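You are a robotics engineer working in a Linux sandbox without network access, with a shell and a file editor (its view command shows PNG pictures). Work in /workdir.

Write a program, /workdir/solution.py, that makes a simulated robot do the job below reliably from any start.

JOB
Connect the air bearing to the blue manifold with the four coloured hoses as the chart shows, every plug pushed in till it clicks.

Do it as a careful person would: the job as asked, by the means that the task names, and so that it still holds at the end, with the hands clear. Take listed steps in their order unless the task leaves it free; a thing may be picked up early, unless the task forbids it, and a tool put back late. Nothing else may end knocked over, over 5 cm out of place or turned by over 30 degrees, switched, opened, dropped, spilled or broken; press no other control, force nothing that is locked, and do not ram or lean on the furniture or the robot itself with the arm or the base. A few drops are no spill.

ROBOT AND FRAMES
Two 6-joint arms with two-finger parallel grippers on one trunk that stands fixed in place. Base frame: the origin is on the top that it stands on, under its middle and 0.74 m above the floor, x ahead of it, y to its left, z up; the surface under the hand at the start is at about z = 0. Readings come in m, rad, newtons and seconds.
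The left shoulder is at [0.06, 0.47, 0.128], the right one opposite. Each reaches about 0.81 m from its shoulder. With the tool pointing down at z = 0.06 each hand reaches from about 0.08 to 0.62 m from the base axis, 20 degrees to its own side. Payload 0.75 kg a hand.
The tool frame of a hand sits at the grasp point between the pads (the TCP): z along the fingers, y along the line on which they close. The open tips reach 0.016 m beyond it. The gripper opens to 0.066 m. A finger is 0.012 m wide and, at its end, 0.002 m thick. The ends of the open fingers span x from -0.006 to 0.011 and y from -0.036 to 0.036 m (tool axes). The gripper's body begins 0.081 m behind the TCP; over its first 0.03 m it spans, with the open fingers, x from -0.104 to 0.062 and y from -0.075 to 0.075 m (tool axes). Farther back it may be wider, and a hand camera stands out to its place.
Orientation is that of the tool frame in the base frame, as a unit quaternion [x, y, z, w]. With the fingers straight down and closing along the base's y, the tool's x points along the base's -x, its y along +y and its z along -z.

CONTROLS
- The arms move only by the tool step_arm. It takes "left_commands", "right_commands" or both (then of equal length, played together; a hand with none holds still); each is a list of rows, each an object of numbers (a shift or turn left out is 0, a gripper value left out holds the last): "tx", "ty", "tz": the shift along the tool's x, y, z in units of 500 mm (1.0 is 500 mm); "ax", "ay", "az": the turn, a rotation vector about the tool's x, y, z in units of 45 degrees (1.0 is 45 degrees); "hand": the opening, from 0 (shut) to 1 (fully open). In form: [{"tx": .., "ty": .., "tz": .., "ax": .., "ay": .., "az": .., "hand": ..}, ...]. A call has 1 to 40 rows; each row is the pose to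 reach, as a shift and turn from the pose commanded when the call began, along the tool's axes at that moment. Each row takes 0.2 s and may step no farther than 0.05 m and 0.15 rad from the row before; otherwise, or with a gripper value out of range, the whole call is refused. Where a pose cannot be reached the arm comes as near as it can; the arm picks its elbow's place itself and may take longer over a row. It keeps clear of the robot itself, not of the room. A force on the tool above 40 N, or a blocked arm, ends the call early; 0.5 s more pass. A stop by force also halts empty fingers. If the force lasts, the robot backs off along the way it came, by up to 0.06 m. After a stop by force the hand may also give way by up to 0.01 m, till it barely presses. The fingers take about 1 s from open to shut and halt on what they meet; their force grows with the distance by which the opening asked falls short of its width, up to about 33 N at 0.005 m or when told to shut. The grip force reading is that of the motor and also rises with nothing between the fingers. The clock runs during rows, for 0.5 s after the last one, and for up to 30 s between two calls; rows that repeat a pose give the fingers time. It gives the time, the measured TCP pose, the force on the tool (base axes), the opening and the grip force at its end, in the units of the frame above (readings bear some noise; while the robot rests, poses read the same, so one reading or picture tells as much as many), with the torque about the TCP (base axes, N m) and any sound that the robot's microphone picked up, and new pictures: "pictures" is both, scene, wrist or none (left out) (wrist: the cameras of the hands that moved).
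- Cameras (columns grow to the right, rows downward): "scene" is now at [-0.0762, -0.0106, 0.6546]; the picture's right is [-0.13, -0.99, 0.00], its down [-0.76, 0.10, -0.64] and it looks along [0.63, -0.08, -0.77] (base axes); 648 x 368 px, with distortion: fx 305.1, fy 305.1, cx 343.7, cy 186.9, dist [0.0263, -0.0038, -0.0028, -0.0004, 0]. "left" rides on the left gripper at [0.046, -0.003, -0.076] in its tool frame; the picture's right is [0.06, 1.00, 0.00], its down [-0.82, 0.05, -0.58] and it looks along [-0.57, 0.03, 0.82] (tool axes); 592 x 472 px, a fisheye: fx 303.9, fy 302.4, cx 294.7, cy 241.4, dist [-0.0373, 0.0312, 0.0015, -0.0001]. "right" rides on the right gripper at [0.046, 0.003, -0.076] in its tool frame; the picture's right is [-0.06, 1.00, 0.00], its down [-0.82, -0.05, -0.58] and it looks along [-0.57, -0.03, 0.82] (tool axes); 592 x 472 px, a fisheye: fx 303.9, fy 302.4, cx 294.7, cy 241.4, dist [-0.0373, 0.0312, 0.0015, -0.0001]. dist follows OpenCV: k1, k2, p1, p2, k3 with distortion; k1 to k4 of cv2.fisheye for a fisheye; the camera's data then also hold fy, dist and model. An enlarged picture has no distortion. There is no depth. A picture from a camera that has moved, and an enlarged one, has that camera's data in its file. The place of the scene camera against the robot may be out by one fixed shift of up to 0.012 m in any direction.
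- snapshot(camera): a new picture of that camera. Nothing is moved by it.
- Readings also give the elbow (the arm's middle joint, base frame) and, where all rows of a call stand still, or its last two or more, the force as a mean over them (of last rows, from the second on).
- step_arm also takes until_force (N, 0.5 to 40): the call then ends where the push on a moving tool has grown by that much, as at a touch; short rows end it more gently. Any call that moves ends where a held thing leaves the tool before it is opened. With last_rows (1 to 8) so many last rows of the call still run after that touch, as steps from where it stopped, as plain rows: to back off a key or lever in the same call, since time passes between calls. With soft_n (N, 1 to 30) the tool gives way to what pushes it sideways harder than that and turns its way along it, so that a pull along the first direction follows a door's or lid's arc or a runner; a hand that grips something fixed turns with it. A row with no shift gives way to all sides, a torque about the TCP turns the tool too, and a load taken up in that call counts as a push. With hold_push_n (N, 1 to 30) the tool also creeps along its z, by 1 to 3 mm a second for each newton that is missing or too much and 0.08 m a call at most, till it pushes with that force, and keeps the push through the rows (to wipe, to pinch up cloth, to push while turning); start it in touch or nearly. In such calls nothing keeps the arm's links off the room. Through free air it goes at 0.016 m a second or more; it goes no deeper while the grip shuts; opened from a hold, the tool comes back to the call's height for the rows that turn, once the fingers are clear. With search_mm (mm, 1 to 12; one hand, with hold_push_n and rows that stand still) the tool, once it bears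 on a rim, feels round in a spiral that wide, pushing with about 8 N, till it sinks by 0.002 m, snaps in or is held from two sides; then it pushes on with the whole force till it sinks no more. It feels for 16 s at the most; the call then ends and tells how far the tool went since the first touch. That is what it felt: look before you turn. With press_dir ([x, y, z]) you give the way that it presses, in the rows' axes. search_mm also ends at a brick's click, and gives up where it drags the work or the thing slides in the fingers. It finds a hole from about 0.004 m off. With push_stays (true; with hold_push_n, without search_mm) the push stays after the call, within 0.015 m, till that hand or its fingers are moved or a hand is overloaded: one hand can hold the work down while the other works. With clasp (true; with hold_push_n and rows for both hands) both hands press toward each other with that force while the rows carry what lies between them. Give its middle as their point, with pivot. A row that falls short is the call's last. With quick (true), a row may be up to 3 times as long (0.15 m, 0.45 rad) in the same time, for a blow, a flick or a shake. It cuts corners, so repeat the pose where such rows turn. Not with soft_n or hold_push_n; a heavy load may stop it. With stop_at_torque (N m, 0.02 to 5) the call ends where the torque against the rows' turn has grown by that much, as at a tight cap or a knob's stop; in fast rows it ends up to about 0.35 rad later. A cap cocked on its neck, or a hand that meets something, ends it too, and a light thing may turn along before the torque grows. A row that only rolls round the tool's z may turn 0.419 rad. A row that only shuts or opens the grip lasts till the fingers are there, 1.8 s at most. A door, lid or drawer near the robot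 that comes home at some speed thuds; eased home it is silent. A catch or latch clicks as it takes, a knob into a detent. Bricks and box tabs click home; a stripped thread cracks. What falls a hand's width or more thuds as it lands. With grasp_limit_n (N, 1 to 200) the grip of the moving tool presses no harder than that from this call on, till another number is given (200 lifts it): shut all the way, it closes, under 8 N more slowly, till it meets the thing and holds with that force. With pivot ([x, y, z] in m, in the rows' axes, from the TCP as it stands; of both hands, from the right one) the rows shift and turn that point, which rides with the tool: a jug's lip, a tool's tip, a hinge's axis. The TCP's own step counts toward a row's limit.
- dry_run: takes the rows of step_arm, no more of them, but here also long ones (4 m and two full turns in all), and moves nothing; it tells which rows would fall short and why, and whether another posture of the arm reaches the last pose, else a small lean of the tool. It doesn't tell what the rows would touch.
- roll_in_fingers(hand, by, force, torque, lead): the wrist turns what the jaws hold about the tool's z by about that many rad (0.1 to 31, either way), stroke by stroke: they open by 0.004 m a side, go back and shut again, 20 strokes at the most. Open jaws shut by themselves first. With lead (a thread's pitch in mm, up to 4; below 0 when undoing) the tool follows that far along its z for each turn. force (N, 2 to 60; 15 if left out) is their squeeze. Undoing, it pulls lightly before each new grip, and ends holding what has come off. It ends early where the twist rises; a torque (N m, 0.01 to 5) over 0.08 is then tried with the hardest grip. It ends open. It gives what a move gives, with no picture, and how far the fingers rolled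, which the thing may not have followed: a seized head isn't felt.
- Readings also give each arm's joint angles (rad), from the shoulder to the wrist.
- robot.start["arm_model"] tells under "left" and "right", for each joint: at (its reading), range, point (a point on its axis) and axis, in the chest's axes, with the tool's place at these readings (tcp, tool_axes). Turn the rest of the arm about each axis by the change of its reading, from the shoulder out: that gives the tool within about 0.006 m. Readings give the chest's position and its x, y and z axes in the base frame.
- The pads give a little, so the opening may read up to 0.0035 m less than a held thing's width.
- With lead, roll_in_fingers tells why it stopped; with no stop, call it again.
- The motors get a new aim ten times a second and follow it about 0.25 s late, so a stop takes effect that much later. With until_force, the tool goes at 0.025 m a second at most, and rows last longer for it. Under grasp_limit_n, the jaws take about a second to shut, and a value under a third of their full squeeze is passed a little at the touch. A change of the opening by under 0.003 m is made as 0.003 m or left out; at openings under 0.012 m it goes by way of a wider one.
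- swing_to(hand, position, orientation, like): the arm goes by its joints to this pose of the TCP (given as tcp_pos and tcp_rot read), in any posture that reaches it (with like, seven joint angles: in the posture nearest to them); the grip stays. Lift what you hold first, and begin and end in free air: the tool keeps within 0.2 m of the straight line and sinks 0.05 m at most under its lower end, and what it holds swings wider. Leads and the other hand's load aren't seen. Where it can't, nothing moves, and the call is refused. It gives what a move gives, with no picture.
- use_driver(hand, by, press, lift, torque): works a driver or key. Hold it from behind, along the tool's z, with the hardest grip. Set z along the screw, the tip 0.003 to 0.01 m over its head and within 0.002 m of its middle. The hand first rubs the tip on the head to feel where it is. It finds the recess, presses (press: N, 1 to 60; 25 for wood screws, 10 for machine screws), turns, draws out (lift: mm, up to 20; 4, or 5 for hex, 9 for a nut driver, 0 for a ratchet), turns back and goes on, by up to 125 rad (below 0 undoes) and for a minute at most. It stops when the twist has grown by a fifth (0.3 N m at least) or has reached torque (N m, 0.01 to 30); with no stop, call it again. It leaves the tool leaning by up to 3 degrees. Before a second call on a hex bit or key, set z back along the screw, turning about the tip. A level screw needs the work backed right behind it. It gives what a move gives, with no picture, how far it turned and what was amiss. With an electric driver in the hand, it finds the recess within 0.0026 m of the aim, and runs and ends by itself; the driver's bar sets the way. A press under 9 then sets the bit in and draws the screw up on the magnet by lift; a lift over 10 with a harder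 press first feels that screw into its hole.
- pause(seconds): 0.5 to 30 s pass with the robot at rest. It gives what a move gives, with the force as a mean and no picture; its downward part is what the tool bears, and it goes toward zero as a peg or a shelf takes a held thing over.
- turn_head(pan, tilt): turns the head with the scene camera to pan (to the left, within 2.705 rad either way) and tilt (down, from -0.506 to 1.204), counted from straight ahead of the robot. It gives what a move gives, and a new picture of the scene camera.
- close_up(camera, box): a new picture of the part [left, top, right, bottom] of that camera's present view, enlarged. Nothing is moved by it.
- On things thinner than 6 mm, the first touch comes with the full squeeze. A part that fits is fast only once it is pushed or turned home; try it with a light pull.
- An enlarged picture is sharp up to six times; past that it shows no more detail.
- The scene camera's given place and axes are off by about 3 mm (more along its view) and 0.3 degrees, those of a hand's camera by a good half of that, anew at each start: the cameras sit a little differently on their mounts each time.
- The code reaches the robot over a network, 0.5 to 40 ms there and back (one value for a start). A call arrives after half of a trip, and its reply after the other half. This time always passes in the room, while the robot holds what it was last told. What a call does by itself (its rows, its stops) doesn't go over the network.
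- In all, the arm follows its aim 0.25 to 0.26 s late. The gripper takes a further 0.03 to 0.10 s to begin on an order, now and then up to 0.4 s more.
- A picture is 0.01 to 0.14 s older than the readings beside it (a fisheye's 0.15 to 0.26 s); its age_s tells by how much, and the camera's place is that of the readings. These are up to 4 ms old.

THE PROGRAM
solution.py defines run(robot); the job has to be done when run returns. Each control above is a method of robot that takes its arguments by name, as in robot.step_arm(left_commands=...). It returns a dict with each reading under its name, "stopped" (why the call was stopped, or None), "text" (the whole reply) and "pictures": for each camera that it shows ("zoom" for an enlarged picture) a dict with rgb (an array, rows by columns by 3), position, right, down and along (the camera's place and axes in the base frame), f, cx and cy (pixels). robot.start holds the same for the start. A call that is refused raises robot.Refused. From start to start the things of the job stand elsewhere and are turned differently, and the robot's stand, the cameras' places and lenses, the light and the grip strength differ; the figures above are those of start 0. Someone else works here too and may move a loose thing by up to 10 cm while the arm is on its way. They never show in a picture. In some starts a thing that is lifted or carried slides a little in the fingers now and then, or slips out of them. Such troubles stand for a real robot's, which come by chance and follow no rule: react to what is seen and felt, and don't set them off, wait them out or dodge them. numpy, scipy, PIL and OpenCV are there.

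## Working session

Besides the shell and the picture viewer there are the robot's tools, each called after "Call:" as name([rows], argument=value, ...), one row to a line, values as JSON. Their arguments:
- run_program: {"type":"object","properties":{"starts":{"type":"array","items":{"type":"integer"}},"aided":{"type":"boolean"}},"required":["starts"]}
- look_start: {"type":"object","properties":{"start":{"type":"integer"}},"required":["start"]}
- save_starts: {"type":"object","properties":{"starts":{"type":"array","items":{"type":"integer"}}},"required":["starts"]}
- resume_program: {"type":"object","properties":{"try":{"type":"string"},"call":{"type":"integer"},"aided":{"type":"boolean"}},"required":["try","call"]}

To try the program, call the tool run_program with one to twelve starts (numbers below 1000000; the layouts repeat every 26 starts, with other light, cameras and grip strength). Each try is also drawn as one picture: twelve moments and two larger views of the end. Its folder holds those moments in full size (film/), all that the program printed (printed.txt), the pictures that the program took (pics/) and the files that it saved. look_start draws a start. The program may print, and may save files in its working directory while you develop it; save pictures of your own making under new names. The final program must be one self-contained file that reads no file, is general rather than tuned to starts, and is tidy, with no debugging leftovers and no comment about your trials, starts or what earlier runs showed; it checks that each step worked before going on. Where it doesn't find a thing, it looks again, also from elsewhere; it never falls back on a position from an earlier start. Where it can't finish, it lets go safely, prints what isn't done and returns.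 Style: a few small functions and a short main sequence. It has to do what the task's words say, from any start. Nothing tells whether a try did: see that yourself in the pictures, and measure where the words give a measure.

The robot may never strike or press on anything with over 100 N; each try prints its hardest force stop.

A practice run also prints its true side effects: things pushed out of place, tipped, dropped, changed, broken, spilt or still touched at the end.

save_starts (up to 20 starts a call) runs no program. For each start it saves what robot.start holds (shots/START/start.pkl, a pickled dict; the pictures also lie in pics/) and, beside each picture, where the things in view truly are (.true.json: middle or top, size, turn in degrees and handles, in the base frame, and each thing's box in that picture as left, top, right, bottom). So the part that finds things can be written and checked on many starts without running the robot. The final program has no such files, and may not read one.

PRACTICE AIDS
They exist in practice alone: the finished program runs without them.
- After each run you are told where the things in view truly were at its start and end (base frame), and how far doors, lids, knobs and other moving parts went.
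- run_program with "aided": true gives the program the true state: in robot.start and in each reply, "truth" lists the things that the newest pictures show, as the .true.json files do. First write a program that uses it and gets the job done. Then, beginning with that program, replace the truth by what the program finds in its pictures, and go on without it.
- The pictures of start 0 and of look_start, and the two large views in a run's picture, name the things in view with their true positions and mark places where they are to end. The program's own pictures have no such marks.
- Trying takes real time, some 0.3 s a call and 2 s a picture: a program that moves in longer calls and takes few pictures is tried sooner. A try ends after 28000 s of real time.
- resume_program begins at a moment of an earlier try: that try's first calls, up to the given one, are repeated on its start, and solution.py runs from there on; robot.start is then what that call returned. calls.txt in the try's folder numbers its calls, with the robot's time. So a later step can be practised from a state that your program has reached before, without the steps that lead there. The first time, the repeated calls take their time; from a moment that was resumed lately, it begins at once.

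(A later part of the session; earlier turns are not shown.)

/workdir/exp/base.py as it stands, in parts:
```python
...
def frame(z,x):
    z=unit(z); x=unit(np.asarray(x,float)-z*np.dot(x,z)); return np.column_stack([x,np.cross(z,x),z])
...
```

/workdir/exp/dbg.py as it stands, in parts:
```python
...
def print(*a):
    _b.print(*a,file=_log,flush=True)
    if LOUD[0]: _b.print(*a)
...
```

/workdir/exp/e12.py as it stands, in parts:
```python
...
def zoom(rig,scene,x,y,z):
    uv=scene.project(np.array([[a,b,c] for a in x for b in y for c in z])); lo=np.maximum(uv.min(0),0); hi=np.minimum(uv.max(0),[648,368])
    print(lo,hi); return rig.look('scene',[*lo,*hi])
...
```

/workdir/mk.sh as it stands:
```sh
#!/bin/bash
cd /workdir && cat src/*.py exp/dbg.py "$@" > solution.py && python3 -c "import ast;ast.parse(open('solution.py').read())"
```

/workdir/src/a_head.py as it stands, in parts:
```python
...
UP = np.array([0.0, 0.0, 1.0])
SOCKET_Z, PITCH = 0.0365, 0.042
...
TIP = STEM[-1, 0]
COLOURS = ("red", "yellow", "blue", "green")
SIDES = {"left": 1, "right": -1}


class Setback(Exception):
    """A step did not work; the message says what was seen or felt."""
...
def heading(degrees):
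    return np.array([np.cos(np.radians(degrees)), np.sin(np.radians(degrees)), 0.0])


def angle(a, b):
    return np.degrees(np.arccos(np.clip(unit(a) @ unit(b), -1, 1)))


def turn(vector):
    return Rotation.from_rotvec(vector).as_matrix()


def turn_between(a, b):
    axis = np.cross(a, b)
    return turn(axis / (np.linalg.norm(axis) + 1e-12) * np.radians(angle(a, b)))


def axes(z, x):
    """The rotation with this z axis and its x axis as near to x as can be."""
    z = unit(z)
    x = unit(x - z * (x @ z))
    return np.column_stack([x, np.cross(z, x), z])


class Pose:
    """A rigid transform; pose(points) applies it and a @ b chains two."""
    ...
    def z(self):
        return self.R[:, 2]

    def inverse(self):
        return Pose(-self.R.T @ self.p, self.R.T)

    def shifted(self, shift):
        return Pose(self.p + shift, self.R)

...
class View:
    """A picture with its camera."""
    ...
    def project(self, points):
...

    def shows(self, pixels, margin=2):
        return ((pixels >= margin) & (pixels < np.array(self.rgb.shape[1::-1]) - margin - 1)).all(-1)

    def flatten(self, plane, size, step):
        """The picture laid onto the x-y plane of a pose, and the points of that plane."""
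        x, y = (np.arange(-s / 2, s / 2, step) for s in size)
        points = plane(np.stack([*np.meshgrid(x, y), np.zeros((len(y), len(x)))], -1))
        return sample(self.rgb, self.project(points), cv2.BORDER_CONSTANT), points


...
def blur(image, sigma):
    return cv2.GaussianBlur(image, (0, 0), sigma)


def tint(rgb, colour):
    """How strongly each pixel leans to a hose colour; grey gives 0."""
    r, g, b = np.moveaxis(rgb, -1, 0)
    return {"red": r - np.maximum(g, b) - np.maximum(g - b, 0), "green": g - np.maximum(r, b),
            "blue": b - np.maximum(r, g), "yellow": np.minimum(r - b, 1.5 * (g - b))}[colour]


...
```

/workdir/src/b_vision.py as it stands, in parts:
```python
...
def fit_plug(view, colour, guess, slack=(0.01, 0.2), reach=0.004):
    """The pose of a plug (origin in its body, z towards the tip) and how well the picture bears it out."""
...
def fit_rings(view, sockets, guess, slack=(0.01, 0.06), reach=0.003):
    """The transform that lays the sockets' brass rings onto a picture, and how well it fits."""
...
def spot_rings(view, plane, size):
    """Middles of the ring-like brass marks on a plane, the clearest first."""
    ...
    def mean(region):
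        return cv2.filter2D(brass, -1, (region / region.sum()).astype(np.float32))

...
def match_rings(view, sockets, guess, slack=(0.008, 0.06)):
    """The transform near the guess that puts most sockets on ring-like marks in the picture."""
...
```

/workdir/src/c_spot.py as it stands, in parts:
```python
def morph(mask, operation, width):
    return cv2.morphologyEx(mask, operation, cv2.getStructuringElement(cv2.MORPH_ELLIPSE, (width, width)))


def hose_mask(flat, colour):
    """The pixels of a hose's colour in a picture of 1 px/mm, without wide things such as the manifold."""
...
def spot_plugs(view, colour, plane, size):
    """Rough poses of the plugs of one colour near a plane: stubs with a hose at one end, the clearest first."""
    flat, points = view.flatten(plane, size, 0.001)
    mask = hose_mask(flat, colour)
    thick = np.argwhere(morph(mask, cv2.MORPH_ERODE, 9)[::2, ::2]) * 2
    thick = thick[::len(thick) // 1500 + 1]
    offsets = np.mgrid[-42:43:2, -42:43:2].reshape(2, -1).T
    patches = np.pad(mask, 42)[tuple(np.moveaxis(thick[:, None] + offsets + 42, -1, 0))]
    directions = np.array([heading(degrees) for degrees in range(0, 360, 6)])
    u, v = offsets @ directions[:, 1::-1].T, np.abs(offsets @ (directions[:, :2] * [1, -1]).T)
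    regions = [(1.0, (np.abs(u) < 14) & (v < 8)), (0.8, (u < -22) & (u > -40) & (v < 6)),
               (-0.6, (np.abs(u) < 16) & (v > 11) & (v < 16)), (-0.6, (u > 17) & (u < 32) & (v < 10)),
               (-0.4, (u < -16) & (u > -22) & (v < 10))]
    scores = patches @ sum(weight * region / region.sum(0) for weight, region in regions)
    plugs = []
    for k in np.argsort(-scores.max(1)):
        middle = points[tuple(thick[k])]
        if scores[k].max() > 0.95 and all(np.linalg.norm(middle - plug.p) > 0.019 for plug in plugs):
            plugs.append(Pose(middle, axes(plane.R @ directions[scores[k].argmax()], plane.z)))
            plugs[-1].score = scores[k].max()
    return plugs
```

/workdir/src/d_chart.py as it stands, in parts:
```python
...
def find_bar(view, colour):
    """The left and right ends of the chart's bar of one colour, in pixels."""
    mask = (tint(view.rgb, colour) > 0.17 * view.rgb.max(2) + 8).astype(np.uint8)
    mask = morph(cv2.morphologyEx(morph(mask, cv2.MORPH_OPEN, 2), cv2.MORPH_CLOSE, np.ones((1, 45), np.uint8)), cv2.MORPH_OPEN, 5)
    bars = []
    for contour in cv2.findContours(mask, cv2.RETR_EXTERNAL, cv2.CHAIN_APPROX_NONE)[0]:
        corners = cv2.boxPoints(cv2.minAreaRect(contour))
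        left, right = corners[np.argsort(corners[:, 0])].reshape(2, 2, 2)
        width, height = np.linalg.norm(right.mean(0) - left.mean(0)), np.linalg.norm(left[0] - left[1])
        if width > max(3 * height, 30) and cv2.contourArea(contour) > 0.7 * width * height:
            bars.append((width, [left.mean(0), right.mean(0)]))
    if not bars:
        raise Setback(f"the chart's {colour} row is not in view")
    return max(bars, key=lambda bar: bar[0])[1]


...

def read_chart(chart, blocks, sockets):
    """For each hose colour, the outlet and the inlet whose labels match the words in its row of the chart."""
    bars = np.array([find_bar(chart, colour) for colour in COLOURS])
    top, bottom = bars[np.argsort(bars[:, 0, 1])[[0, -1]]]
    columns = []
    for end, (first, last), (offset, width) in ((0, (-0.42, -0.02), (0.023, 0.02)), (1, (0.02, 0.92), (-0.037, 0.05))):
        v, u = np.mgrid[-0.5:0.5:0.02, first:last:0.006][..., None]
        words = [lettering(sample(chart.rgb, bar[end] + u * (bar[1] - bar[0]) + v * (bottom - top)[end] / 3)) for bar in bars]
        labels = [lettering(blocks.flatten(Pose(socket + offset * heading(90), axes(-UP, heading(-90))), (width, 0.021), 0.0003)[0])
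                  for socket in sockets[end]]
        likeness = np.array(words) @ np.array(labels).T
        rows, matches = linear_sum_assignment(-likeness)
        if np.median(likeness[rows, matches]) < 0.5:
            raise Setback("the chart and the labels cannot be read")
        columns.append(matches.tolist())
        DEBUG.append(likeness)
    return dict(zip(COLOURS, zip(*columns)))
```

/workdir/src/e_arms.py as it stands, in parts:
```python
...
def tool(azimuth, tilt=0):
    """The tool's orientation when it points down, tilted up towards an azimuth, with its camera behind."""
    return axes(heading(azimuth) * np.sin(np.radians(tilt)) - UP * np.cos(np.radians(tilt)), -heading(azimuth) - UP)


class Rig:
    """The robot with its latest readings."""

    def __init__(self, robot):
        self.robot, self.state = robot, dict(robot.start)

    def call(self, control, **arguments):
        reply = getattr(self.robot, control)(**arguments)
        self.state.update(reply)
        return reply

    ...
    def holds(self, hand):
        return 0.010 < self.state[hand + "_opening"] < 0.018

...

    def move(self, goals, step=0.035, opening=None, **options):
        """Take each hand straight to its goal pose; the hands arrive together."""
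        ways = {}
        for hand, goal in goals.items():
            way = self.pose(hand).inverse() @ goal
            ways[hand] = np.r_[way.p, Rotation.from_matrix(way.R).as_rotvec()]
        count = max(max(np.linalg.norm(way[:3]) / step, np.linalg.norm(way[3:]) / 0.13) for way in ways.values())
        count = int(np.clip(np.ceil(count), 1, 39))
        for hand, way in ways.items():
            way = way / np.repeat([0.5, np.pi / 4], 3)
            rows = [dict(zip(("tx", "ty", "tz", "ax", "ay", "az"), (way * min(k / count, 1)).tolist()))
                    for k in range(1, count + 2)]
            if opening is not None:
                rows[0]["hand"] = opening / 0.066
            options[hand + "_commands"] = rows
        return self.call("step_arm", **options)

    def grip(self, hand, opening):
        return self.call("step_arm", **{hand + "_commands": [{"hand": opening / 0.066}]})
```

View /workdir/tmp/m.png

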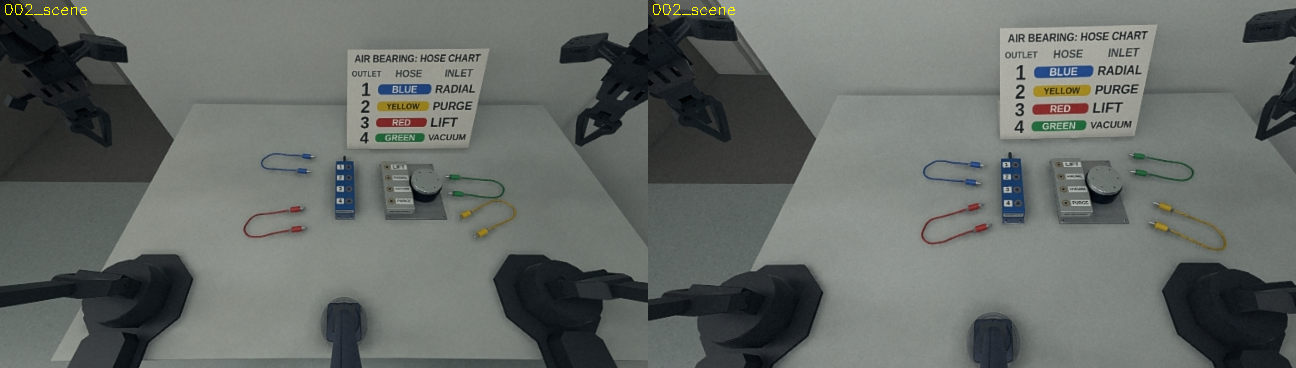

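```bash
cd /workdir && python3 - <<'EOF'
s=open('src/d_chart.py').read()
a=s.index("    mask = (tint(view.rgb, colour)"); b=s.index("    bars = []")
s=s[:a]+"""    smooth = blur(view.rgb, 0.7)
    mask = morph((tint(smooth, colour) > 0.17 * smooth.max(2) + 3).astype(np.uint8), cv2.MORPH_CLOSE, 9)
"""+s[b:]
s=s.replace("if width > max(3 * height, 30) and cv2.contourArea(contour) > 0.7 * width * height:","if max(3 * height, 60) < width < 7 * height and cv2.contourArea(contour) > 0.6 * width * height:")
s=s.replace("        DEBUG.append(likeness)\n","")
s=s.replace('''def read_chart(chart, blocks, sockets):
    """For each hose colour, the outlet and the inlet whose labels match the words in its row of the chart."""
    bars = np.array([find_bar(chart, colour) for colour in COLOURS])
''','''def read_chart(chart, bars, blocks, sockets):
    """For each hose colour, the outlet and the inlet whose labels match the words in its row of the chart."""
''')
open('src/d_chart.py','w').write(s)
s=open('src/a_head.py').read()
s=s.replace('''def angle(a, b):''','''def azimuth(v):
    return np.degrees(np.arctan2(v[1], v[0]))


def wrap(degrees):
    return (degrees + 180) % 360 - 180


def angle(a, b):''')
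s=s.replace('''    def shows(self''','''    def on_level(self, pixels, z):
        rays = self.rays(pixels)
        return self.pose.p + rays * (z - self.pose.p[2]) / rays[:, 2:]

    def shows(self''')
open('src/a_head.py','w').write(s)
s=open('src/c_spot.py').read()
s=s.replace("            plugs[-1].score = scores[k].max()\n","")
s+='''

def find_plug(view, colour, guess, within):
    """The exact pose of the plug nearest to a guess."""
    across = np.cross(guess.z, np.cross(guess.p - view.pose.p, guess.z))
    plugs = spot_plugs(view, colour, Pose(guess.p, axes(across, guess.z)), [2 * within + 0.09] * 2)
    plugs = [plug for plug in plugs if np.linalg.norm(plug.p - guess.p) < within and angle(plug.z, guess.z) < 75]
    for plug in sorted(plugs, key=lambda plug: np.linalg.norm(plug.p - guess.p))[:2] + [guess]:
        fitted, quality = fit_plug(view, colour, plug, slack=(0.015, 0.25))
        if quality > 0.3:
            return fitted
    raise Setback(f"the {colour} plug is not where it was expected")
'''
open('src/c_spot.py','w').write(s)
s=open('src/e_arms.py').read()
s=s.replace('''class Rig:''','''def mirrored(hand, x, y, z):
    return np.array([x, y * SIDES[hand], z])


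def other(hand):
    return "right" if hand == "left" else "left"


def arm_azimuth(hand, position):
    return azimuth(position - mirrored(hand, *SHOULDER))


def wrist_yaw(hand, pose):
    """How far the tool is turned from the direction in which its arm points."""
    return wrap(azimuth(pose.R[:, 1]) - 90 - arm_azimuth(hand, pose.p))


class Rig:''')
s=s.replace('''        return self.call("step_arm", **options)
''','''        reply = self.call("step_arm", **options)
        if reply["stopped"]:
            raise Setback(f"a move was stopped ({reply['stopped']})")
        return reply

    def swing(self, hand, goal, **options):
        """A move whose turn about the vertical goes the way that the wrist allows."""
        start = self.pose(hand)
        yaws = wrist_yaw(hand, start), wrist_yaw(hand, goal)
        if abs(yaws[0] - yaws[1]) > 60:
            middle = (start.p + goal.p) / 2
            middle[2] = max(middle[2], 0.27)
            self.move({hand: Pose(middle, tool(arm_azimuth(hand, middle) + np.mean(yaws)))}, **options)
        self.move({hand: goal}, **options)
''')
s=s.replace('''    def move(self''','''    def zoom(self, scene, middle, half):
        """An enlarged scene picture of the box with this middle and half size."""
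        pixels = scene.project(middle + half * (2 * np.array(list(np.ndindex(2, 2, 2))) - 1))
        return self.look("scene", np.r_[np.maximum(pixels.min(0), 0), np.minimum(pixels.max(0), scene.rgb.shape[1::-1])])

    def move(self''')
open('src/e_arms.py','w').write(s)
s=open('src/a_head.py').read()
s=s.replace('SIDES = {"left": 1, "right": -1}\n','SIDES = {"left": 1, "right": -1}\nSHOULDER = (0.06, 0.47, 0.128)\nLEAN = 50  # degrees between the fingers and a plug that is held for pushing in\n')
open('src/a_head.py','w').write(s)
EOF
cat > src/f_bench.py <<'EOF'


# ---------------------------------------------------------------- the bench

def find_sockets(view):
    """The manifold's and the bearing's row of four sockets, each from far to near."""
    rings, rows = spot_rings(view, Pose([0.3, 0, SOCKET_Z]), (0.55, 0.6))[:14], []
    for far in rings:
        for near in rings:
            if abs(far[0] - near[0] - 3 * PITCH) < 0.012 and abs(far[1] - near[1]) < 0.04:
                gaps = np.linalg.norm(np.linspace(far, near, 4)[:, None] - rings, axis=2)
                if (gaps.min(1) < 0.004).sum() >= 3:
                    rows.append(np.linspace(far, near, 4))
    if len(rows) != 2:
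        raise Setback("the two rows of sockets are not both in view")
    return np.array(sorted(rows, key=lambda row: -row[0, 1]))


class Bench:
    """Where the sockets and the chart are, and which two sockets each hose is to join."""

    def __init__(self, rig, pan, tilt):
        self.scene = View(rig.call("turn_head", pan=pan, tilt=tilt)["pictures"]["scene"])
        blocks = rig.zoom(self.scene, np.array([0.3, -0.03, SOCKET_Z]), np.array([0.21, 0.23, 0]))
        sockets = find_sockets(blocks)
        chart = rig.zoom(self.scene, sockets[:, 0].mean(0) + [0.22, -0.03, 0.07], np.array([0.15, 0.35, 0.1]))
        bars = np.array([find_bar(chart, colour) for colour in COLOURS])
        self.plan = read_chart(chart, bars, blocks, sockets)
        self.chart = chart.on_level(bars[np.argmax(bars[:, 0, 1])], 0).mean(0)
        eye, scale = self.scene.pose.p * [1, 1, 0] + UP * SOCKET_Z, 3 * PITCH / np.linalg.norm(sockets[:, 0] - sockets[:, 3], axis=1).mean()
        self.sockets = eye + (sockets - eye) * scale

    def socket(self, colour, hand):
        row = list(SIDES).index(hand)
        return self.sockets[row, self.plan[colour][row]]

    def room(self, point):
        """How far a point lies from the blocks and the chart, seen from above."""
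        manifold, inlets = self.sockets.mean(1)[:, :2]
        boxes = [(manifold + [0, 0.012], [0.087, 0.028]), (inlets - [0, 0.024], [0.087, 0.039]),
                 (inlets - [0, 0.108], [0.04, 0.045]), (self.chart[:2] + [0.2, 0], [0.27, 0.21])]
        return min(np.linalg.norm(np.maximum(np.abs(point[:2] - middle) - half, 0)) for middle, half in boxes)


def survey(rig):
    for pan, tilt in ((0, 0.95), (0.15, 0.85), (-0.15, 1.05), (0, 0.75)):
        try:
            return Bench(rig, pan, tilt)
        except Setback as setback:
            print(f"Looking again: {setback}.")
    raise Setback("the sockets or the chart were not found")


def loose_plugs(rig, bench, colours):
    """The plugs of these hoses that lie on the table, as (colour, pose), the best to begin with first."""
    found = []
    for y in (0.24, -0.3):
        plane = Pose([0.29, y, 0.008])
        view = rig.zoom(bench.scene, plane.p, np.array([0.31, 0.33, 0]))
        flat, points = view.flatten(plane, (0.62, 0.66), 0.001)
        masks = {colour: hose_mask(flat, colour) for colour in COLOURS}
        for colour in colours:
            others = sum(mask for name, mask in masks.items() if name != colour) > 0
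            covered = (others & (morph(masks[colour], cv2.MORPH_CLOSE, 3) == 0) & (bridged(masks[colour]) > 0)).sum() > 8
            for plug in spot_plugs(view, colour, plane, (0.62, 0.66)):
                room = min(bench.room(plug.p), np.linalg.norm(points[others] - plug.p, axis=1).min(initial=1))
                if bench.room(plug.p) > 0.005:
                    found.append(((covered, colours.index(colour), -min(room, 0.05)), colour, plug))
    return [entry[1:] for entry in sorted(found, key=lambda entry: entry[0])]


def bridged(mask):
    """A mask with its short gaps filled in."""
    lines = [np.ones((1, 15)), np.ones((15, 1)), np.eye(11), np.eye(11)[::-1]]
    return sum(cv2.morphologyEx(mask, cv2.MORPH_CLOSE, line.astype(np.uint8)) for line in lines)
EOF
cat > src/g_handle.py <<'EOF'


# ---------------------------------------------------------------- getting both plugs in hand

def park(rig):
    for hand, side in SIDES.items():
        goal = Pose(mirrored(hand, 0.28, 0.45, 0.32), tool(-40 * side))
        if np.linalg.norm(rig.pose(hand).p - goal.p) > 0.03:
            rig.swing(hand, goal, step=0.045)


def pick_up(rig, colour, plug):
    """Grip a lying plug from above with the nearer hand, and lift the hose clear of the table."""
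    hand = "left" if plug.p[1] > 0 else "right"
    yaw = wrap(azimuth(-plug.z) - arm_azimuth(hand, plug.p))

    def above(height):
        turned = yaw + wrap(azimuth(-plug.z) - arm_azimuth(hand, plug.p) - yaw)
        return Pose(plug.p + UP * (0.010 + height), tool(arm_azimuth(hand, plug.p) + np.clip(turned, -170, 170)))

    rig.swing(hand, above(0.12), opening=0.066)
    plug = find_plug(rig.look(hand), colour, plug, 0.04)
    for height in (0.05, 0.02, 0.02, 0.02):
        rig.move({hand: above(height)}, opening=0.04 if height > 0.02 else 0.028)
        plug = find_plug(rig.look(hand), colour, plug, 0.02)
        if height < 0.03 and np.linalg.norm((plug.p - rig.pose(hand).p)[:2]) < 0.003:
            break
    for _ in range(3):
        rig.move({hand: above(0)}, step=0.01)
        if abs(rig.pose(hand).p[2] - above(0).p[2]) < 0.0015:
            break
    rig.grip(hand, 0)
    if not rig.holds(hand):
        raise Setback(f"the fingers missed the {colour} plug")
    rig.move({hand: rig.pose(hand).shifted(UP * 0.16)})
    rig.move({hand: Pose((rig.pose(hand).p + mirrored(hand, 0.25, 0.27, 0.5)) / 2, rig.pose(hand).R)})
    rig.swing(hand, Pose(mirrored(hand, 0.25, 0.27, 0.34), tool(-90 * SIDES[hand])))
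    rig.move({hand: Pose(mirrored(hand, 0.25, 0.22, 0.42), tool(-90 * SIDES[hand], 55))})


def held_plug(rig, hand, colour):
    """The pose of the held plug in the tool's frame."""
    view, pose, fits = rig.look(hand, [150, 40, 440, 330]), rig.pose(hand), []
    for lean, middle in ((LEAN, [0.005, 0, 0.008]), (90, [0, 0, 0.01])):
        guess = Pose(middle, axes(turn([0, np.radians(lean), 0]) @ UP, heading(90)))
        fits.append(fit_plug(view, colour, pose @ guess, reach=0.006))
    return pose.inverse() @ max(fits, key=lambda fit: fit[1])[0]


def well_held(plug):
    """Whether the fingers hold a plug's upper half at a slant at which it can be pushed in."""
    above_middle = plug.p[0] / max(plug.z[0], 0.1)
    return abs(angle(plug.z, UP) - LEAN + 2) < 8 and 0.001 < above_middle < 0.012 and plug(-above_middle * UP)[2] < 0.012


def take_hanging(rig, hand, colour):
    """Let the hose arch over from the other hand, and grip its free plug at a slant."""
    holder, ahead = other(hand), heading(-90 * SIDES[hand])
    tilt = np.clip(angle(held_plug(rig, holder, colour).z, UP), 40, 70)
    top = Pose(mirrored(holder, 0.25, 0.04, 0.42), tool(-90 * SIDES[holder], tilt))
    plug = Pose(top.p - 0.05 * ahead - 0.135 * UP, axes(0.25 * ahead - UP, ahead))
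    rig.move({holder: top, hand: Pose(plug.p - 0.11 * ahead, tool(azimuth(ahead), LEAN + 14))}, opening=0.066, opener=hand)
    rig.call("pause", seconds=0.5)
    plug = find_plug(rig.look(hand), colour, plug, 0.09)
    # The tool stays rolled a little against the plug, so that the hose passes beside the hand's housing.
    askew = 0.2 * heading(0) * np.sign(plug.p[0] - top.p[0])

    def grasp(back):
        R = axes(plug.z + askew, ahead) @ axes(-UP, heading(0)).T @ tool(0, LEAN)
        return Pose(plug(-0.006 * UP) - 0.004 * R[:, 2] - back * ahead, R)

    for back in (0.045, 0.012, 0, 0, 0):
        rig.move({hand: grasp(back)})
        plug = find_plug(rig.look(hand), colour, plug, 0.025)
        if back == 0 and np.linalg.norm((rig.pose(hand).p - grasp(0).p) * [0.4, 1, 1]) < 0.002:
            break
    rig.grip(hand, 0)
    if not rig.holds(hand):
        raise Setback(f"the fingers missed the hanging {colour} plug")


def let_go(rig, hand):
    rig.grip(hand, 0.04)
    rig.move({hand: rig.pose(hand).shifted(mirrored(hand, 0, 0.1, 0.01))})


def hold_both_ends(rig, colour):
    """From one plug in hand to both plugs held at a slant; gives their poses in the tools' frames."""
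    for _ in range(8):
        for hand in SIDES:
            if not rig.holds(hand):
                take_hanging(rig, hand, colour)
        plugs = {hand: held_plug(rig, hand, colour) for hand in SIDES}
        if all(map(well_held, plugs.values())):
            return plugs
        let_go(rig, max(SIDES, key=lambda hand: (not well_held(plugs[hand]), rig.pose(hand).p[2])))
    raise Setback(f"the {colour} plugs do not sit well in the fingers")
EOF
python3 - <<'EOF'
s=open('/workdir/src/e_arms.py').read()
s=s.replace("def move(self, goals, step=0.035, opening=None, **options):","def move(self, goals, step=0.035, opening=None, **options):")
s=s.replace("            if opening is not None:\n","            if opening is not None and not self.holds(hand):\n")
s=s.replace('"""Take each hand straight to its goal pose; the hands arrive together."""','"""Take the hands straight to their goal poses, arriving together; the opening is for empty hands."""')
open('/workdir/src/e_arms.py','w').write(s)
s=open('/workdir/src/g_handle.py').read().replace(", opener=hand","")
open('/workdir/src/g_handle.py','w').write(s)
EOF
cat > src/h_insert.py <<'EOF'


# ---------------------------------------------------------------- plugging in

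class End:
    """One hand with its plug, steered to its socket by the hand's camera."""

    def __init__(self, rig, bench, hand, colour, plug):
        self.rig, self.hand, self.colour, self.plug = rig, hand, colour, plug
        self.socket = bench.socket(colour, hand)
        self.rings = np.array(sorted(bench.sockets.reshape(-1, 3), key=lambda ring: np.linalg.norm(ring - self.socket)))
        self.camera_error = None

    def over_socket(self, height):
        """The tool pose that, going by the readings alone, puts the plug upright this high over the socket."""
        side = SIDES[self.hand]
        R = tool(-side * max(90, 22 - side * arm_azimuth(self.hand, self.socket)), LEAN)
        R = turn_between(R @ self.plug.z, -UP) @ R
        return Pose(self.socket + UP * height - R @ self.plug(TIP * UP), R)

    def look(self):
        """Measure where the plug's tip is from the socket, and how the plug leans."""
        if self.camera_error is None:
            view = self.rig.look(self.hand)
            self.camera_error = view.pose.inverse() @ match_rings(view, self.rings, Pose()) @ view.pose
        view, pose = self.rig.look(self.hand, [150, 0, 440, 290]), self.rig.pose(self.hand)
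        plug, plug_fit = fit_plug(view, self.colour, pose @ self.plug)
        error, ring_fit = fit_rings(view, self.rings, view.pose @ self.camera_error @ view.pose.inverse())
        self.plug, self.camera_error = pose.inverse() @ plug, view.pose.inverse() @ error @ view.pose
        plug = error.inverse() @ plug
        self.offset, self.axis, self.quality = plug(TIP * UP) - self.socket, plug.z, (plug_fit, ring_fit)

    def aligned(self, height):
        """The tool pose that, going by the last look, puts the plug upright this high over the socket."""
        pose = self.rig.pose(self.hand)
        return pose.turned(turn_between(self.axis, -UP), pose(self.plug(TIP * UP))).shifted(UP * height - self.offset)

    def enter(self):
        """Line the plug up with its socket and lower the stem into the hole."""
        self.look()
        for height in (0.009, 0.005, 0.003, 0.003, 0.003, 0.003, 0.003, 0.003):
            self.rig.move({self.hand: self.aligned(height)})
            self.look()
            if np.linalg.norm(self.offset[:2]) < 0.0006 and self.offset[2] < 0.005 and angle(self.axis, -UP) < 1.5:
                break
        self.mouth, self.surplus = self.aligned(0), 0.0
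        for _ in range(6):
            self.sink(0.003)
            if self.depth() > 0.005:
                return
        raise Setback(f"the {self.colour} plug does not enter its socket")

    def depth(self):
        return self.mouth.p[2] - self.rig.pose(self.hand).p[2]

    def sink(self, step):
        """Go down a little while steering back over the hole; the surplus is what the soft arm takes up."""
        before = self.depth()
        reply = self.rig.move({self.hand: self.mouth.shifted(-UP * (before + step))}, step=0.003)
        self.surplus += step - (self.depth() - before)
        return reply

    def push_home(self):
        """Push ever harder till the plug clicks, then take the load off."""
        clicked = False
        while not clicked and self.surplus < 0.04 and self.depth() < 0.024 and self.rig.state[self.hand + "_ft_force"][2] < 34:
            clicked = "snap" in self.sink(0.004)["text"]
        self.sink(0.004 - self.surplus)
        if not clicked:
            raise Setback(f"the {self.colour} plug did not click")


def plug_in(rig, bench, colour, plugs):
    ends = [End(rig, bench, hand, colour, plugs[hand]) for hand in SIDES]
    for height in (0.21, 0.06, 0.02):
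        rig.move({end.hand: end.over_socket(height) for end in ends}, step=0.025)
    for end in ends:
        end.enter()
    for end in ends:
        end.push_home()
    for hand in SIDES:
        rig.grip(hand, 0.026)
    rig.move({hand: rig.pose(hand) @ Pose(-0.05 * UP) for hand in SIDES}, step=0.015)
    rig.move({hand: rig.pose(hand).shifted(mirrored(hand, 0, 0.08, 0.1)) for hand in SIDES})
EOF
cat >> exp/dbg.py <<'EOF'
def _wrap(name, fmt, owner=None):
    g = globals(); f = getattr(owner, name) if owner else g[name]
    def w(*a, **k):
        r = f(*a, **k); print('   ', name, fmt(r, *a)); return r
    setattr(owner, name, w) if owner else g.__setitem__(name, w)
_wrap('fit_plug', lambda r, v, *a: f'{r[0].p} {r[0].z} q {r[1]:.2f}')
_wrap('held_plug', lambda r, rig, h, c: f'{h} p {np.round(r.p*1000,1)} z {r.z} lean {angle(r.z,UP):.0f} above {r.p[0]/r.z[0]*1000:.1f} ok {well_held(r)}')
_wrap('look', lambda r, e: f'{e.hand} off {np.round(e.offset*1000,1)} tilt {np.round(np.degrees(e.axis[:2]),1)} q {np.round(e.quality,2)} E {np.round(np.degrees(Rotation.from_matrix(e.camera_error.R).as_rotvec()),1)} lean {angle(e.plug.z,UP):.0f} p {np.round(e.plug.p*1000,1)}', End)
_wrap('sink', lambda r, e, s: f'{e.hand} depth {e.depth()*1000:.1f} surplus {e.surplus*1000:.1f}', End)
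_wrap('grip', lambda r, rig, h, o: f"{h} {rig.state[h+'_opening']} {rig.state[h+'_finger_force']}", Rig)
_wrap('loose_plugs', lambda r, *a: [(c, p.p[:2].round(3).tolist(), round(azimuth(p.z))) for c, p in r])
EOF
cat > exp/e13.py <<'EOF'
def run(robot):
    rig=Rig(robot)
    park(rig); bench=survey(rig); print(bench.plan,bench.chart,bench.sockets[:,0])
    colour,plug=loose_plugs(rig,bench,list(COLOURS))[0]
    pick_up(rig,colour,plug)
    plugs=hold_both_ends(rig,colour)
    rig.look('scene')
    plug_in(rig,bench,colour,plugs)
    park(rig)
    rig.zoom(bench.scene,bench.sockets.mean((0,1))+0.07*UP,np.array([0.13,0.13,0.1]))
EOF
./mk.sh exp/e13.py
cat > last.sh <<'EOF'
#!/bin/bash
d=$(ls -dt /workdir/runs/*_start${1:-*} | head -1); echo $d; f=$(find $d -name log.txt | head -1); cat $f
EOF
```

```text
(no output)
```

Call:
run_program(starts=[3])

```text
start 3: the program ran to its end; ended at 129 s after 132 calls; force stops 0; side effects: none; picture: runs/020_start3/film.png
truly, at the start (base frame, m): blue test hose middle [0.378, 0.299, 0.004]; blue hose plug middle [0.334, 0.213, 0.008], turned 160.0 degrees; blue hose plug middle [0.398, 0.204, 0.008], turned 171.0 degrees; yellow test hose middle [0.287, -0.353, 0.004]; yellow hose plug middle [0.256, -0.262, 0.008], turned 177.0 degrees; yellow hose plug middle [0.32, -0.262, 0.008], turned 4.0 degrees; red test hose middle [0.182, 0.305, 0.004]; red hose plug middle [0.203, 0.21, 0.008], turned 33.0 degrees; red hose plug middle [0.257, 0.244, 0.008], turned -150.0 degrees; green test hose middle [0.416, -0.349, 0.004]; green hose plug middle [0.367, -0.266, 0.008], turned -173.0 degrees; green hose plug middle [0.43, -0.254, 0.008], turned -176.0 degrees; hose chart middle [0.58, 0.006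, 0.133], turned -85.0 degrees
truly, at the end (base frame, m): blue test hose middle [0.378, 0.299, 0.004]; blue hose plug middle [0.334, 0.213, 0.008], turned 160.0 degrees; blue hose plug middle [0.398, 0.204, 0.008], turned 171.0 degrees; yellow test hose middle [0.287, -0.353, 0.004]; yellow hose plug middle [0.256, -0.262, 0.008], turned 177.0 degrees; yellow hose plug middle [0.32, -0.262, 0.008], turned 4.0 degrees; red test hose middle [0.333, 0.019, 0.131]; red hose plug middle [0.383, -0.035, 0.046], turned 67.0 degrees; red hose plug middle [0.299, 0.085, 0.046], turned 68.0 degrees; green test hose middle [0.416, -0.349, 0.004]; green hose plug middle [0.367, -0.266, 0.008], turned -173.0 degrees; green hose plug middle [0.43, -0.254, 0.008], turned -176.0 degrees
```

```bash
cd /workdir; ./last.sh | cut -c1-170 | head -90
```

```text
/workdir/runs/020_start3
t=1.8 l [0.283 0.253 0.293] err [ 1.9 -2.6 -1.1] 0.5° F [7.3, -7.8, 5.3] op 0.0659 q [0.   1.77 0.23]
t=3.5 l [0.281 0.45  0.321] err [1.2 0.4 0.5] 0.6° F [6.6, -1.1, 4.1] op 0.0659 q [ 0.01  1.88 -0.62]
t=5.0 r [ 0.297 -0.309  0.275] err [ 2.2  1.5 -0.3] 0.3° F [6.5, 5.4, 3.7] op 0.0659 q [0.   1.71 0.13]
t=6.6 r [ 0.277 -0.452  0.319] err [-3.4 -2.4 -1.5] 0.8° F [2.1, 1.4, -4.7] op 0.0659 q [ 0.    1.89 -0.62]
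{'red': (2, 0), 'yellow': (1, 3), 'blue': (0, 1), 'green': (3, 2)} [0.538 0.029 0.   ] [[ 0.379  0.084  0.036]
 [ 0.378 -0.037  0.036]]
    loose_plugs [('red', [0.254, 0.25], -60), ('red', [0.198, 0.216], -60), ('yellow', [0.254, -0.27], 90), ('yellow', [0.318, -0.272], 90), ('blue', [0.336, 0.22], -90),
t=11.9 l [0.264 0.355 0.273] err [-3.9  4.3  2.8] 0.2° F [-0.1, 0.5, 3.5] op 0.0659 q [-0.    1.72  1.16]
t=15.1 l [0.256 0.25  0.137] err [ 2.2 -0.4 -1.3] 0.2° F [-1.4, 1.0, 2.1] op 0.0659 q [-0.    1.24  2.94]
    fit_plug [0.259 0.244 0.002] [ 0.512 -0.857  0.051] q 0.61
t=16.6 l [0.259 0.244 0.064] err [-0.6  0.5  2.8] 0.1° F [0.9, 0.1, 5.0] op 0.04 q [-0.    0.99  2.96]
    fit_plug [0.258 0.243 0.007] [ 0.494 -0.869  0.009] q 0.64
t=17.6 l [0.257 0.242 0.035] err [-0.5 -0.7 -1.6] 0.5° F [-1.2, 1.2, 3.2] op 0.028 q [-0.    0.88  2.95]
    fit_plug [0.257 0.243 0.007] [ 0.492 -0.87   0.   ] q 0.57
t=18.9 l [0.258 0.242 0.018] err [ 0.9 -1.2  1.2] 0.5° F [0.1, -1.3, 4.4] op 0.028 q [-0.    0.82  2.94]
    grip left 0.0146 32.0
t=21.8 l [0.255 0.244 0.17 ] err [-1.6  1.2 -6.7] 1.2° F [2.7, -1.1, -5.9] op 0.0146 q [-0.    1.38  2.94]
t=23.5 l [0.25  0.261 0.339] err [-2.6  3.6  3.6] 1.1° F [-4.4, 5.2, -8.0] op 0.0146 q [-0.    1.93  2.91]
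t=27.3 l [0.253 0.263 0.339] err [ 2.6 -2.6 -0.1] 0.3° F [2.2, -2.7, 2.7] op 0.0146 q [-0.    1.93  1.07]
t=31.0 l [0.25  0.269 0.339] err [ 0.  -1.4 -1.5] 0.6° F [6.1, -8.0, 6.7] op 0.0146 q [ 0.    1.93 -0.75]
t=33.4 l [0.252 0.224 0.421] err [2.4 4.2 1. ] 0.4° F [6.7, -2.5, 6.3] op 0.0146 q [ 0.86  1.49 -1.03]
    fit_plug [0.252 0.213 0.417] [-0.015 -0.017 -1.   ] q 0.28
    fit_plug [0.252 0.217 0.418] [-0.025  0.593 -0.805] q 0.71
    held_plug left p [-1.5 -0.2  7.9] z [ 1.    -0.023 -0.019] lean 91 above -1.5 ok False
t=36.5 l [0.246 0.04  0.421] err [-4.3  0.3  1. ] 0.6° F [-4.2, 7.9, -6.0] op 0.0146 q [ 0.87  0.84 -0.94]
t=36.5 r [ 0.253 -0.12   0.287] err [ 3.  -0.4  1.7] 0.8° F [1.3, -0.5, 5.4] op 0.0659 q [ 1.12  0.83 -1.42]
    fit_plug [ 0.316 -0.004  0.31 ] [-0.224  0.323 -0.92 ] q 0.42
t=39.0 r [ 0.317 -0.054  0.31 ] err [-0.5 -0.2 -7.4] 0.9° F [-8.8, -6.1, -4.0] op 0.0659 q [ 1.21  0.86 -1.42]
    fit_plug [ 0.307 -0.019  0.308] [-0.212  0.237 -0.948] q 0.71
t=40.1 r [ 0.306 -0.035  0.315] err [-1.8  0.4 -0. ] 0.4° F [-7.5, -7.1, -4.0] op 0.0659 q [ 1.03  0.83 -1.24]
    fit_plug [ 0.304 -0.02   0.305] [-0.217  0.217 -0.952] q 0.46
t=41.1 r [ 0.307 -0.026  0.313] err [ 1.8 -1.3  0.6] 0.2° F [-6.7, -8.9, -4.8] op 0.0659 q [ 0.99  0.82 -1.19]
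    fit_plug [ 0.303 -0.02   0.305] [-0.243  0.17  -0.955] q 0.57
t=42.3 r [ 0.306 -0.024  0.313] err [1.  0.4 0.6] 0.4° F [-7.8, -8.8, -4.4] op 0.0659 q [ 0.9   0.87 -1.09]
    fit_plug [ 0.303 -0.017  0.307] [-0.26   0.155 -0.953] q 0.65
t=43.4 r [ 0.304 -0.021  0.315] err [-0.4  0.3  0.2] 0.4° F [-8.1, -7.6, -5.6] op 0.0659 q [ 0.87  0.89 -1.03]
    fit_plug [ 0.304 -0.016  0.309] [-0.273  0.141 -0.952] q 0.51
    grip right 0.0146 32.0
    fit_plug [0.246 0.028 0.42 ] [ 0.027 -0.17  -0.985] q 0.42
    fit_plug [0.246 0.033 0.42 ] [-0.006  0.392 -0.92 ] q 0.73
    held_plug left p [-1.2 -0.3  7.2] z [ 0.999 -0.017 -0.051] lean 93 above -1.2 ok False
    fit_plug [ 0.303 -0.014  0.309] [-0.086  0.174 -0.981] q 0.64
    fit_plug [ 0.302 -0.008  0.308] [-0.07  -0.292 -0.954] q 0.40
    held_plug right p [1.7 1.6 8.7] z [0.756 0.022 0.655] lean 49 above 2.3 ok True
    grip left 0.0395 0.0
t=48.0 l [0.249 0.139 0.431] err [ 3.2 -1.1 -1.2] 0.3° F [6.0, -5.5, 4.9] op 0.0395 q [ 1.02  1.08 -1.08]
    fit_plug [ 0.303 -0.014  0.309] [-0.084  0.173 -0.981] q 0.60
    fit_plug [ 0.302 -0.008  0.308] [-0.071 -0.266 -0.961] q 0.44
    held_plug right p [1.7 1.6 8.7] z [0.756 0.021 0.654] lean 49 above 2.3 ok True
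t=50.0 r [ 0.251 -0.038  0.415] err [ 1.   2.1 -4.8] 0.4° F [-4.7, -6.9, -9.8] op 0.0146 q [ 0.46  1.26 -0.57]
t=50.0 l [0.249 0.121 0.291] err [-0.9  0.8  5.8] 0.9° F [-0.3, 0.7, 3.2] op 0.0655 q [ 1.14  0.83 -1.42]
    fit_plug [ 0.198 -0.009  0.281] [ 0.289 -0.198 -0.937] q 0.81
t=52.5 l [0.192 0.041 0.283] err [-4.8  0.6 -5.4] 0.6° F [-2.6, 7.3, -3.6] op 0.0655 q [ 0.84  0.5  -1.08]
    fit_plug [ 0.198 -0.009  0.287] [ 0.277 -0.194 -0.941] q 0.86
t=53.8 l [0.199 0.008 0.294] err [ 2.3  0.2 -0.5] 0.4° F [-4.6, 7.7, -3.9] op 0.0655 q [ 0.74  0.49 -0.96]
    fit_plug [ 0.198 -0.009  0.286] [ 0.278 -0.205 -0.939] q 0.75
t=54.9 l [ 0.196 -0.004  0.293] err [-0.4 -0.1 -0.6] 0.5° F [-3.7, 8.4, -2.7] op 0.0655 q [ 0.74  0.49 -0.96]
    fit_plug [ 0.198 -0.008  0.287] [ 0.279 -0.206 -0.938] q 0.63
    grip left 0.0146 32.5
    fit_plug [ 0.196 -0.007  0.286] [ 0.132 -0.225 -0.965] q 0.73
    fit_plug [ 0.197 -0.011  0.286] [ 0.108  0.124 -0.986] q 0.41
    held_plug left p [ 6.3 -0.2  5.8] z [0.754 0.054 0.655] lean 49 above 8.3 ok True
    fit_plug [ 0.25  -0.033  0.41 ] [-0.021  0.002 -1.   ] q 0.51
    fit_plug [ 0.25  -0.029  0.408] [-0.015 -0.383 -0.923] q 0.36
    held_plug right p [1.9 0.9 8.6] z [0.753 0.018 0.658] lean 49 above 2.5 ok True
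t=59.2 l [0.293 0.084 0.283] err [-2.2  0.5 -1.5] 0.6° F [-6.8, 4.8, 0.7] op 0.0146 q [ 0.75  1.   -1.02]
t=59.2 r [ 0.377 -0.044  0.293] err [-2.4 -2.1  9.7] 0.7° F [1.1, 0.4, 4.9] op 0.0146 q [ 0.69  1.06 -1.03]
t=61.3 l [0.298 0.082 0.14 ] err [ 3.1 -2.2  5.5] 0.7° F [0.1, -0.1, 5.5] op 0.0146 q [ 1.06  0.7  -1.52]
t=61.3 r [ 0.379 -0.04   0.133] err [ 0.2  2.8 -0.1] 0.4° F [0.6, 0.8, 4.5] op 0.0147 q [ 0.98  0.74 -1.49]
t=62.5 l [0.296 0.084 0.096] err [0.4 0.  0.7] 0.1° F [1.3, -0.3, 5.2] op 0.0146 q [ 1.25  0.64 -1.74]
t=62.5 r [ 0.38  -0.043  0.095] err [ 0.7 -0.3  1.4] 0.2° F [2.5, 0.4, 3.2] op 0.0147 q [ 1.08  0.69 -1.63]
    fit_plug [0.295 0.083 0.087] [-0.007 -0.007 -1.   ] q 0.57
    look left off [-3.6 -3.  22.9] tilt [-2.2 -1.2] q [0.57 0.54] E [0.7 0.1 1.9] lean 49 p [ 6.  -0.3  5.9]
t=63.8 l [0.299 0.086 0.081] err [ 1.1  0.1 -0.3] 0.6° F [1.8, -0.4, 4.3] op 0.0146 q [ 1.29  0.59 -1.82]
    fit_plug [0.298 0.086 0.073] [ 0.03   0.002 -1.   ] q 0.63
    look left off [1.1 0.1 8.8] tilt [-0.  -0.7] q [0.63 0.37] E [0.7 0.1 1.8] lean 48 p [ 6.3 -0.4  5.5]
t=64.9 l [0.297 0.086 0.076] err [-0.7  0.5 -1.2] 0.3° F [-0.5, 1.9, 3.9] op 0.0146 q [ 1.28  0.58 -1.81]
    fit_plug [0.296 0.087 0.068] [ 0.033  0.026 -0.999] q 0.62
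    look left off [-1.3  0.9  3.9] tilt [-0.2  0.8] q [0.62 0.27] E [0.6 0.  2.1] lean 49 p [ 6.2 -0.5  5.1]
t=66.0 l [0.298 0.085 0.076] err [-0.6 -1.2  0.2] 0.3° F [-1.8, 1.7, 3.9] op 0.0146 q [ 1.3   0.58 -1.84]
    fit_plug [0.297 0.085 0.067] [ 0.035  0.01  -0.999] q 0.72
    look left off [-0.  -1.2  3.2] tilt [ 0.2 -0.4] q [0.72 0.37] E [0.9 0.  1.8] lean 49 p [ 6.1 -0.5  5.6]
t=67.1 l [0.298 0.085 0.075] err [-0.1 -1.  -0.3] 0.5° F [-0.7, 0.7, 3.3] op 0.0146 q [ 1.31  0.58 -1.84]
    fit_plug [0.297 0.085 0.067] [ 0.034  0.008 -0.999] q 0.68
    look left off [-0.1 -1.3  2.7] tilt [ 0.2 -0.3] q [0.68 0.3 ] E [0.7 0.1 1.8] lean 49 p [ 6.2 -0.5  5.6]
t=68.2 l [0.297 0.086 0.074] err [-0.9  0.1 -1.7] 0.5° F [0.4, 0.5, -0.5] op 0.0146 q [ 1.29  0.58 -1.82]
    fit_plug [0.297 0.087 0.065] [ 0.024  0.029 -0.999] q 0.73
    look left off [-1.   0.8  1.2] tilt [-0.3  1. ] q [0.73 0.29] E [ 0.6 -0.1  1.7] lean 49 p [ 6.5 -0.3  5.2]
t=69.4 l [0.299 0.086 0.076] err [0.9 0.2 0. ] 0.4° F [0.3, -1.7, 1.0] op 0.0146 q [ 1.31  0.59 -1.84]
```

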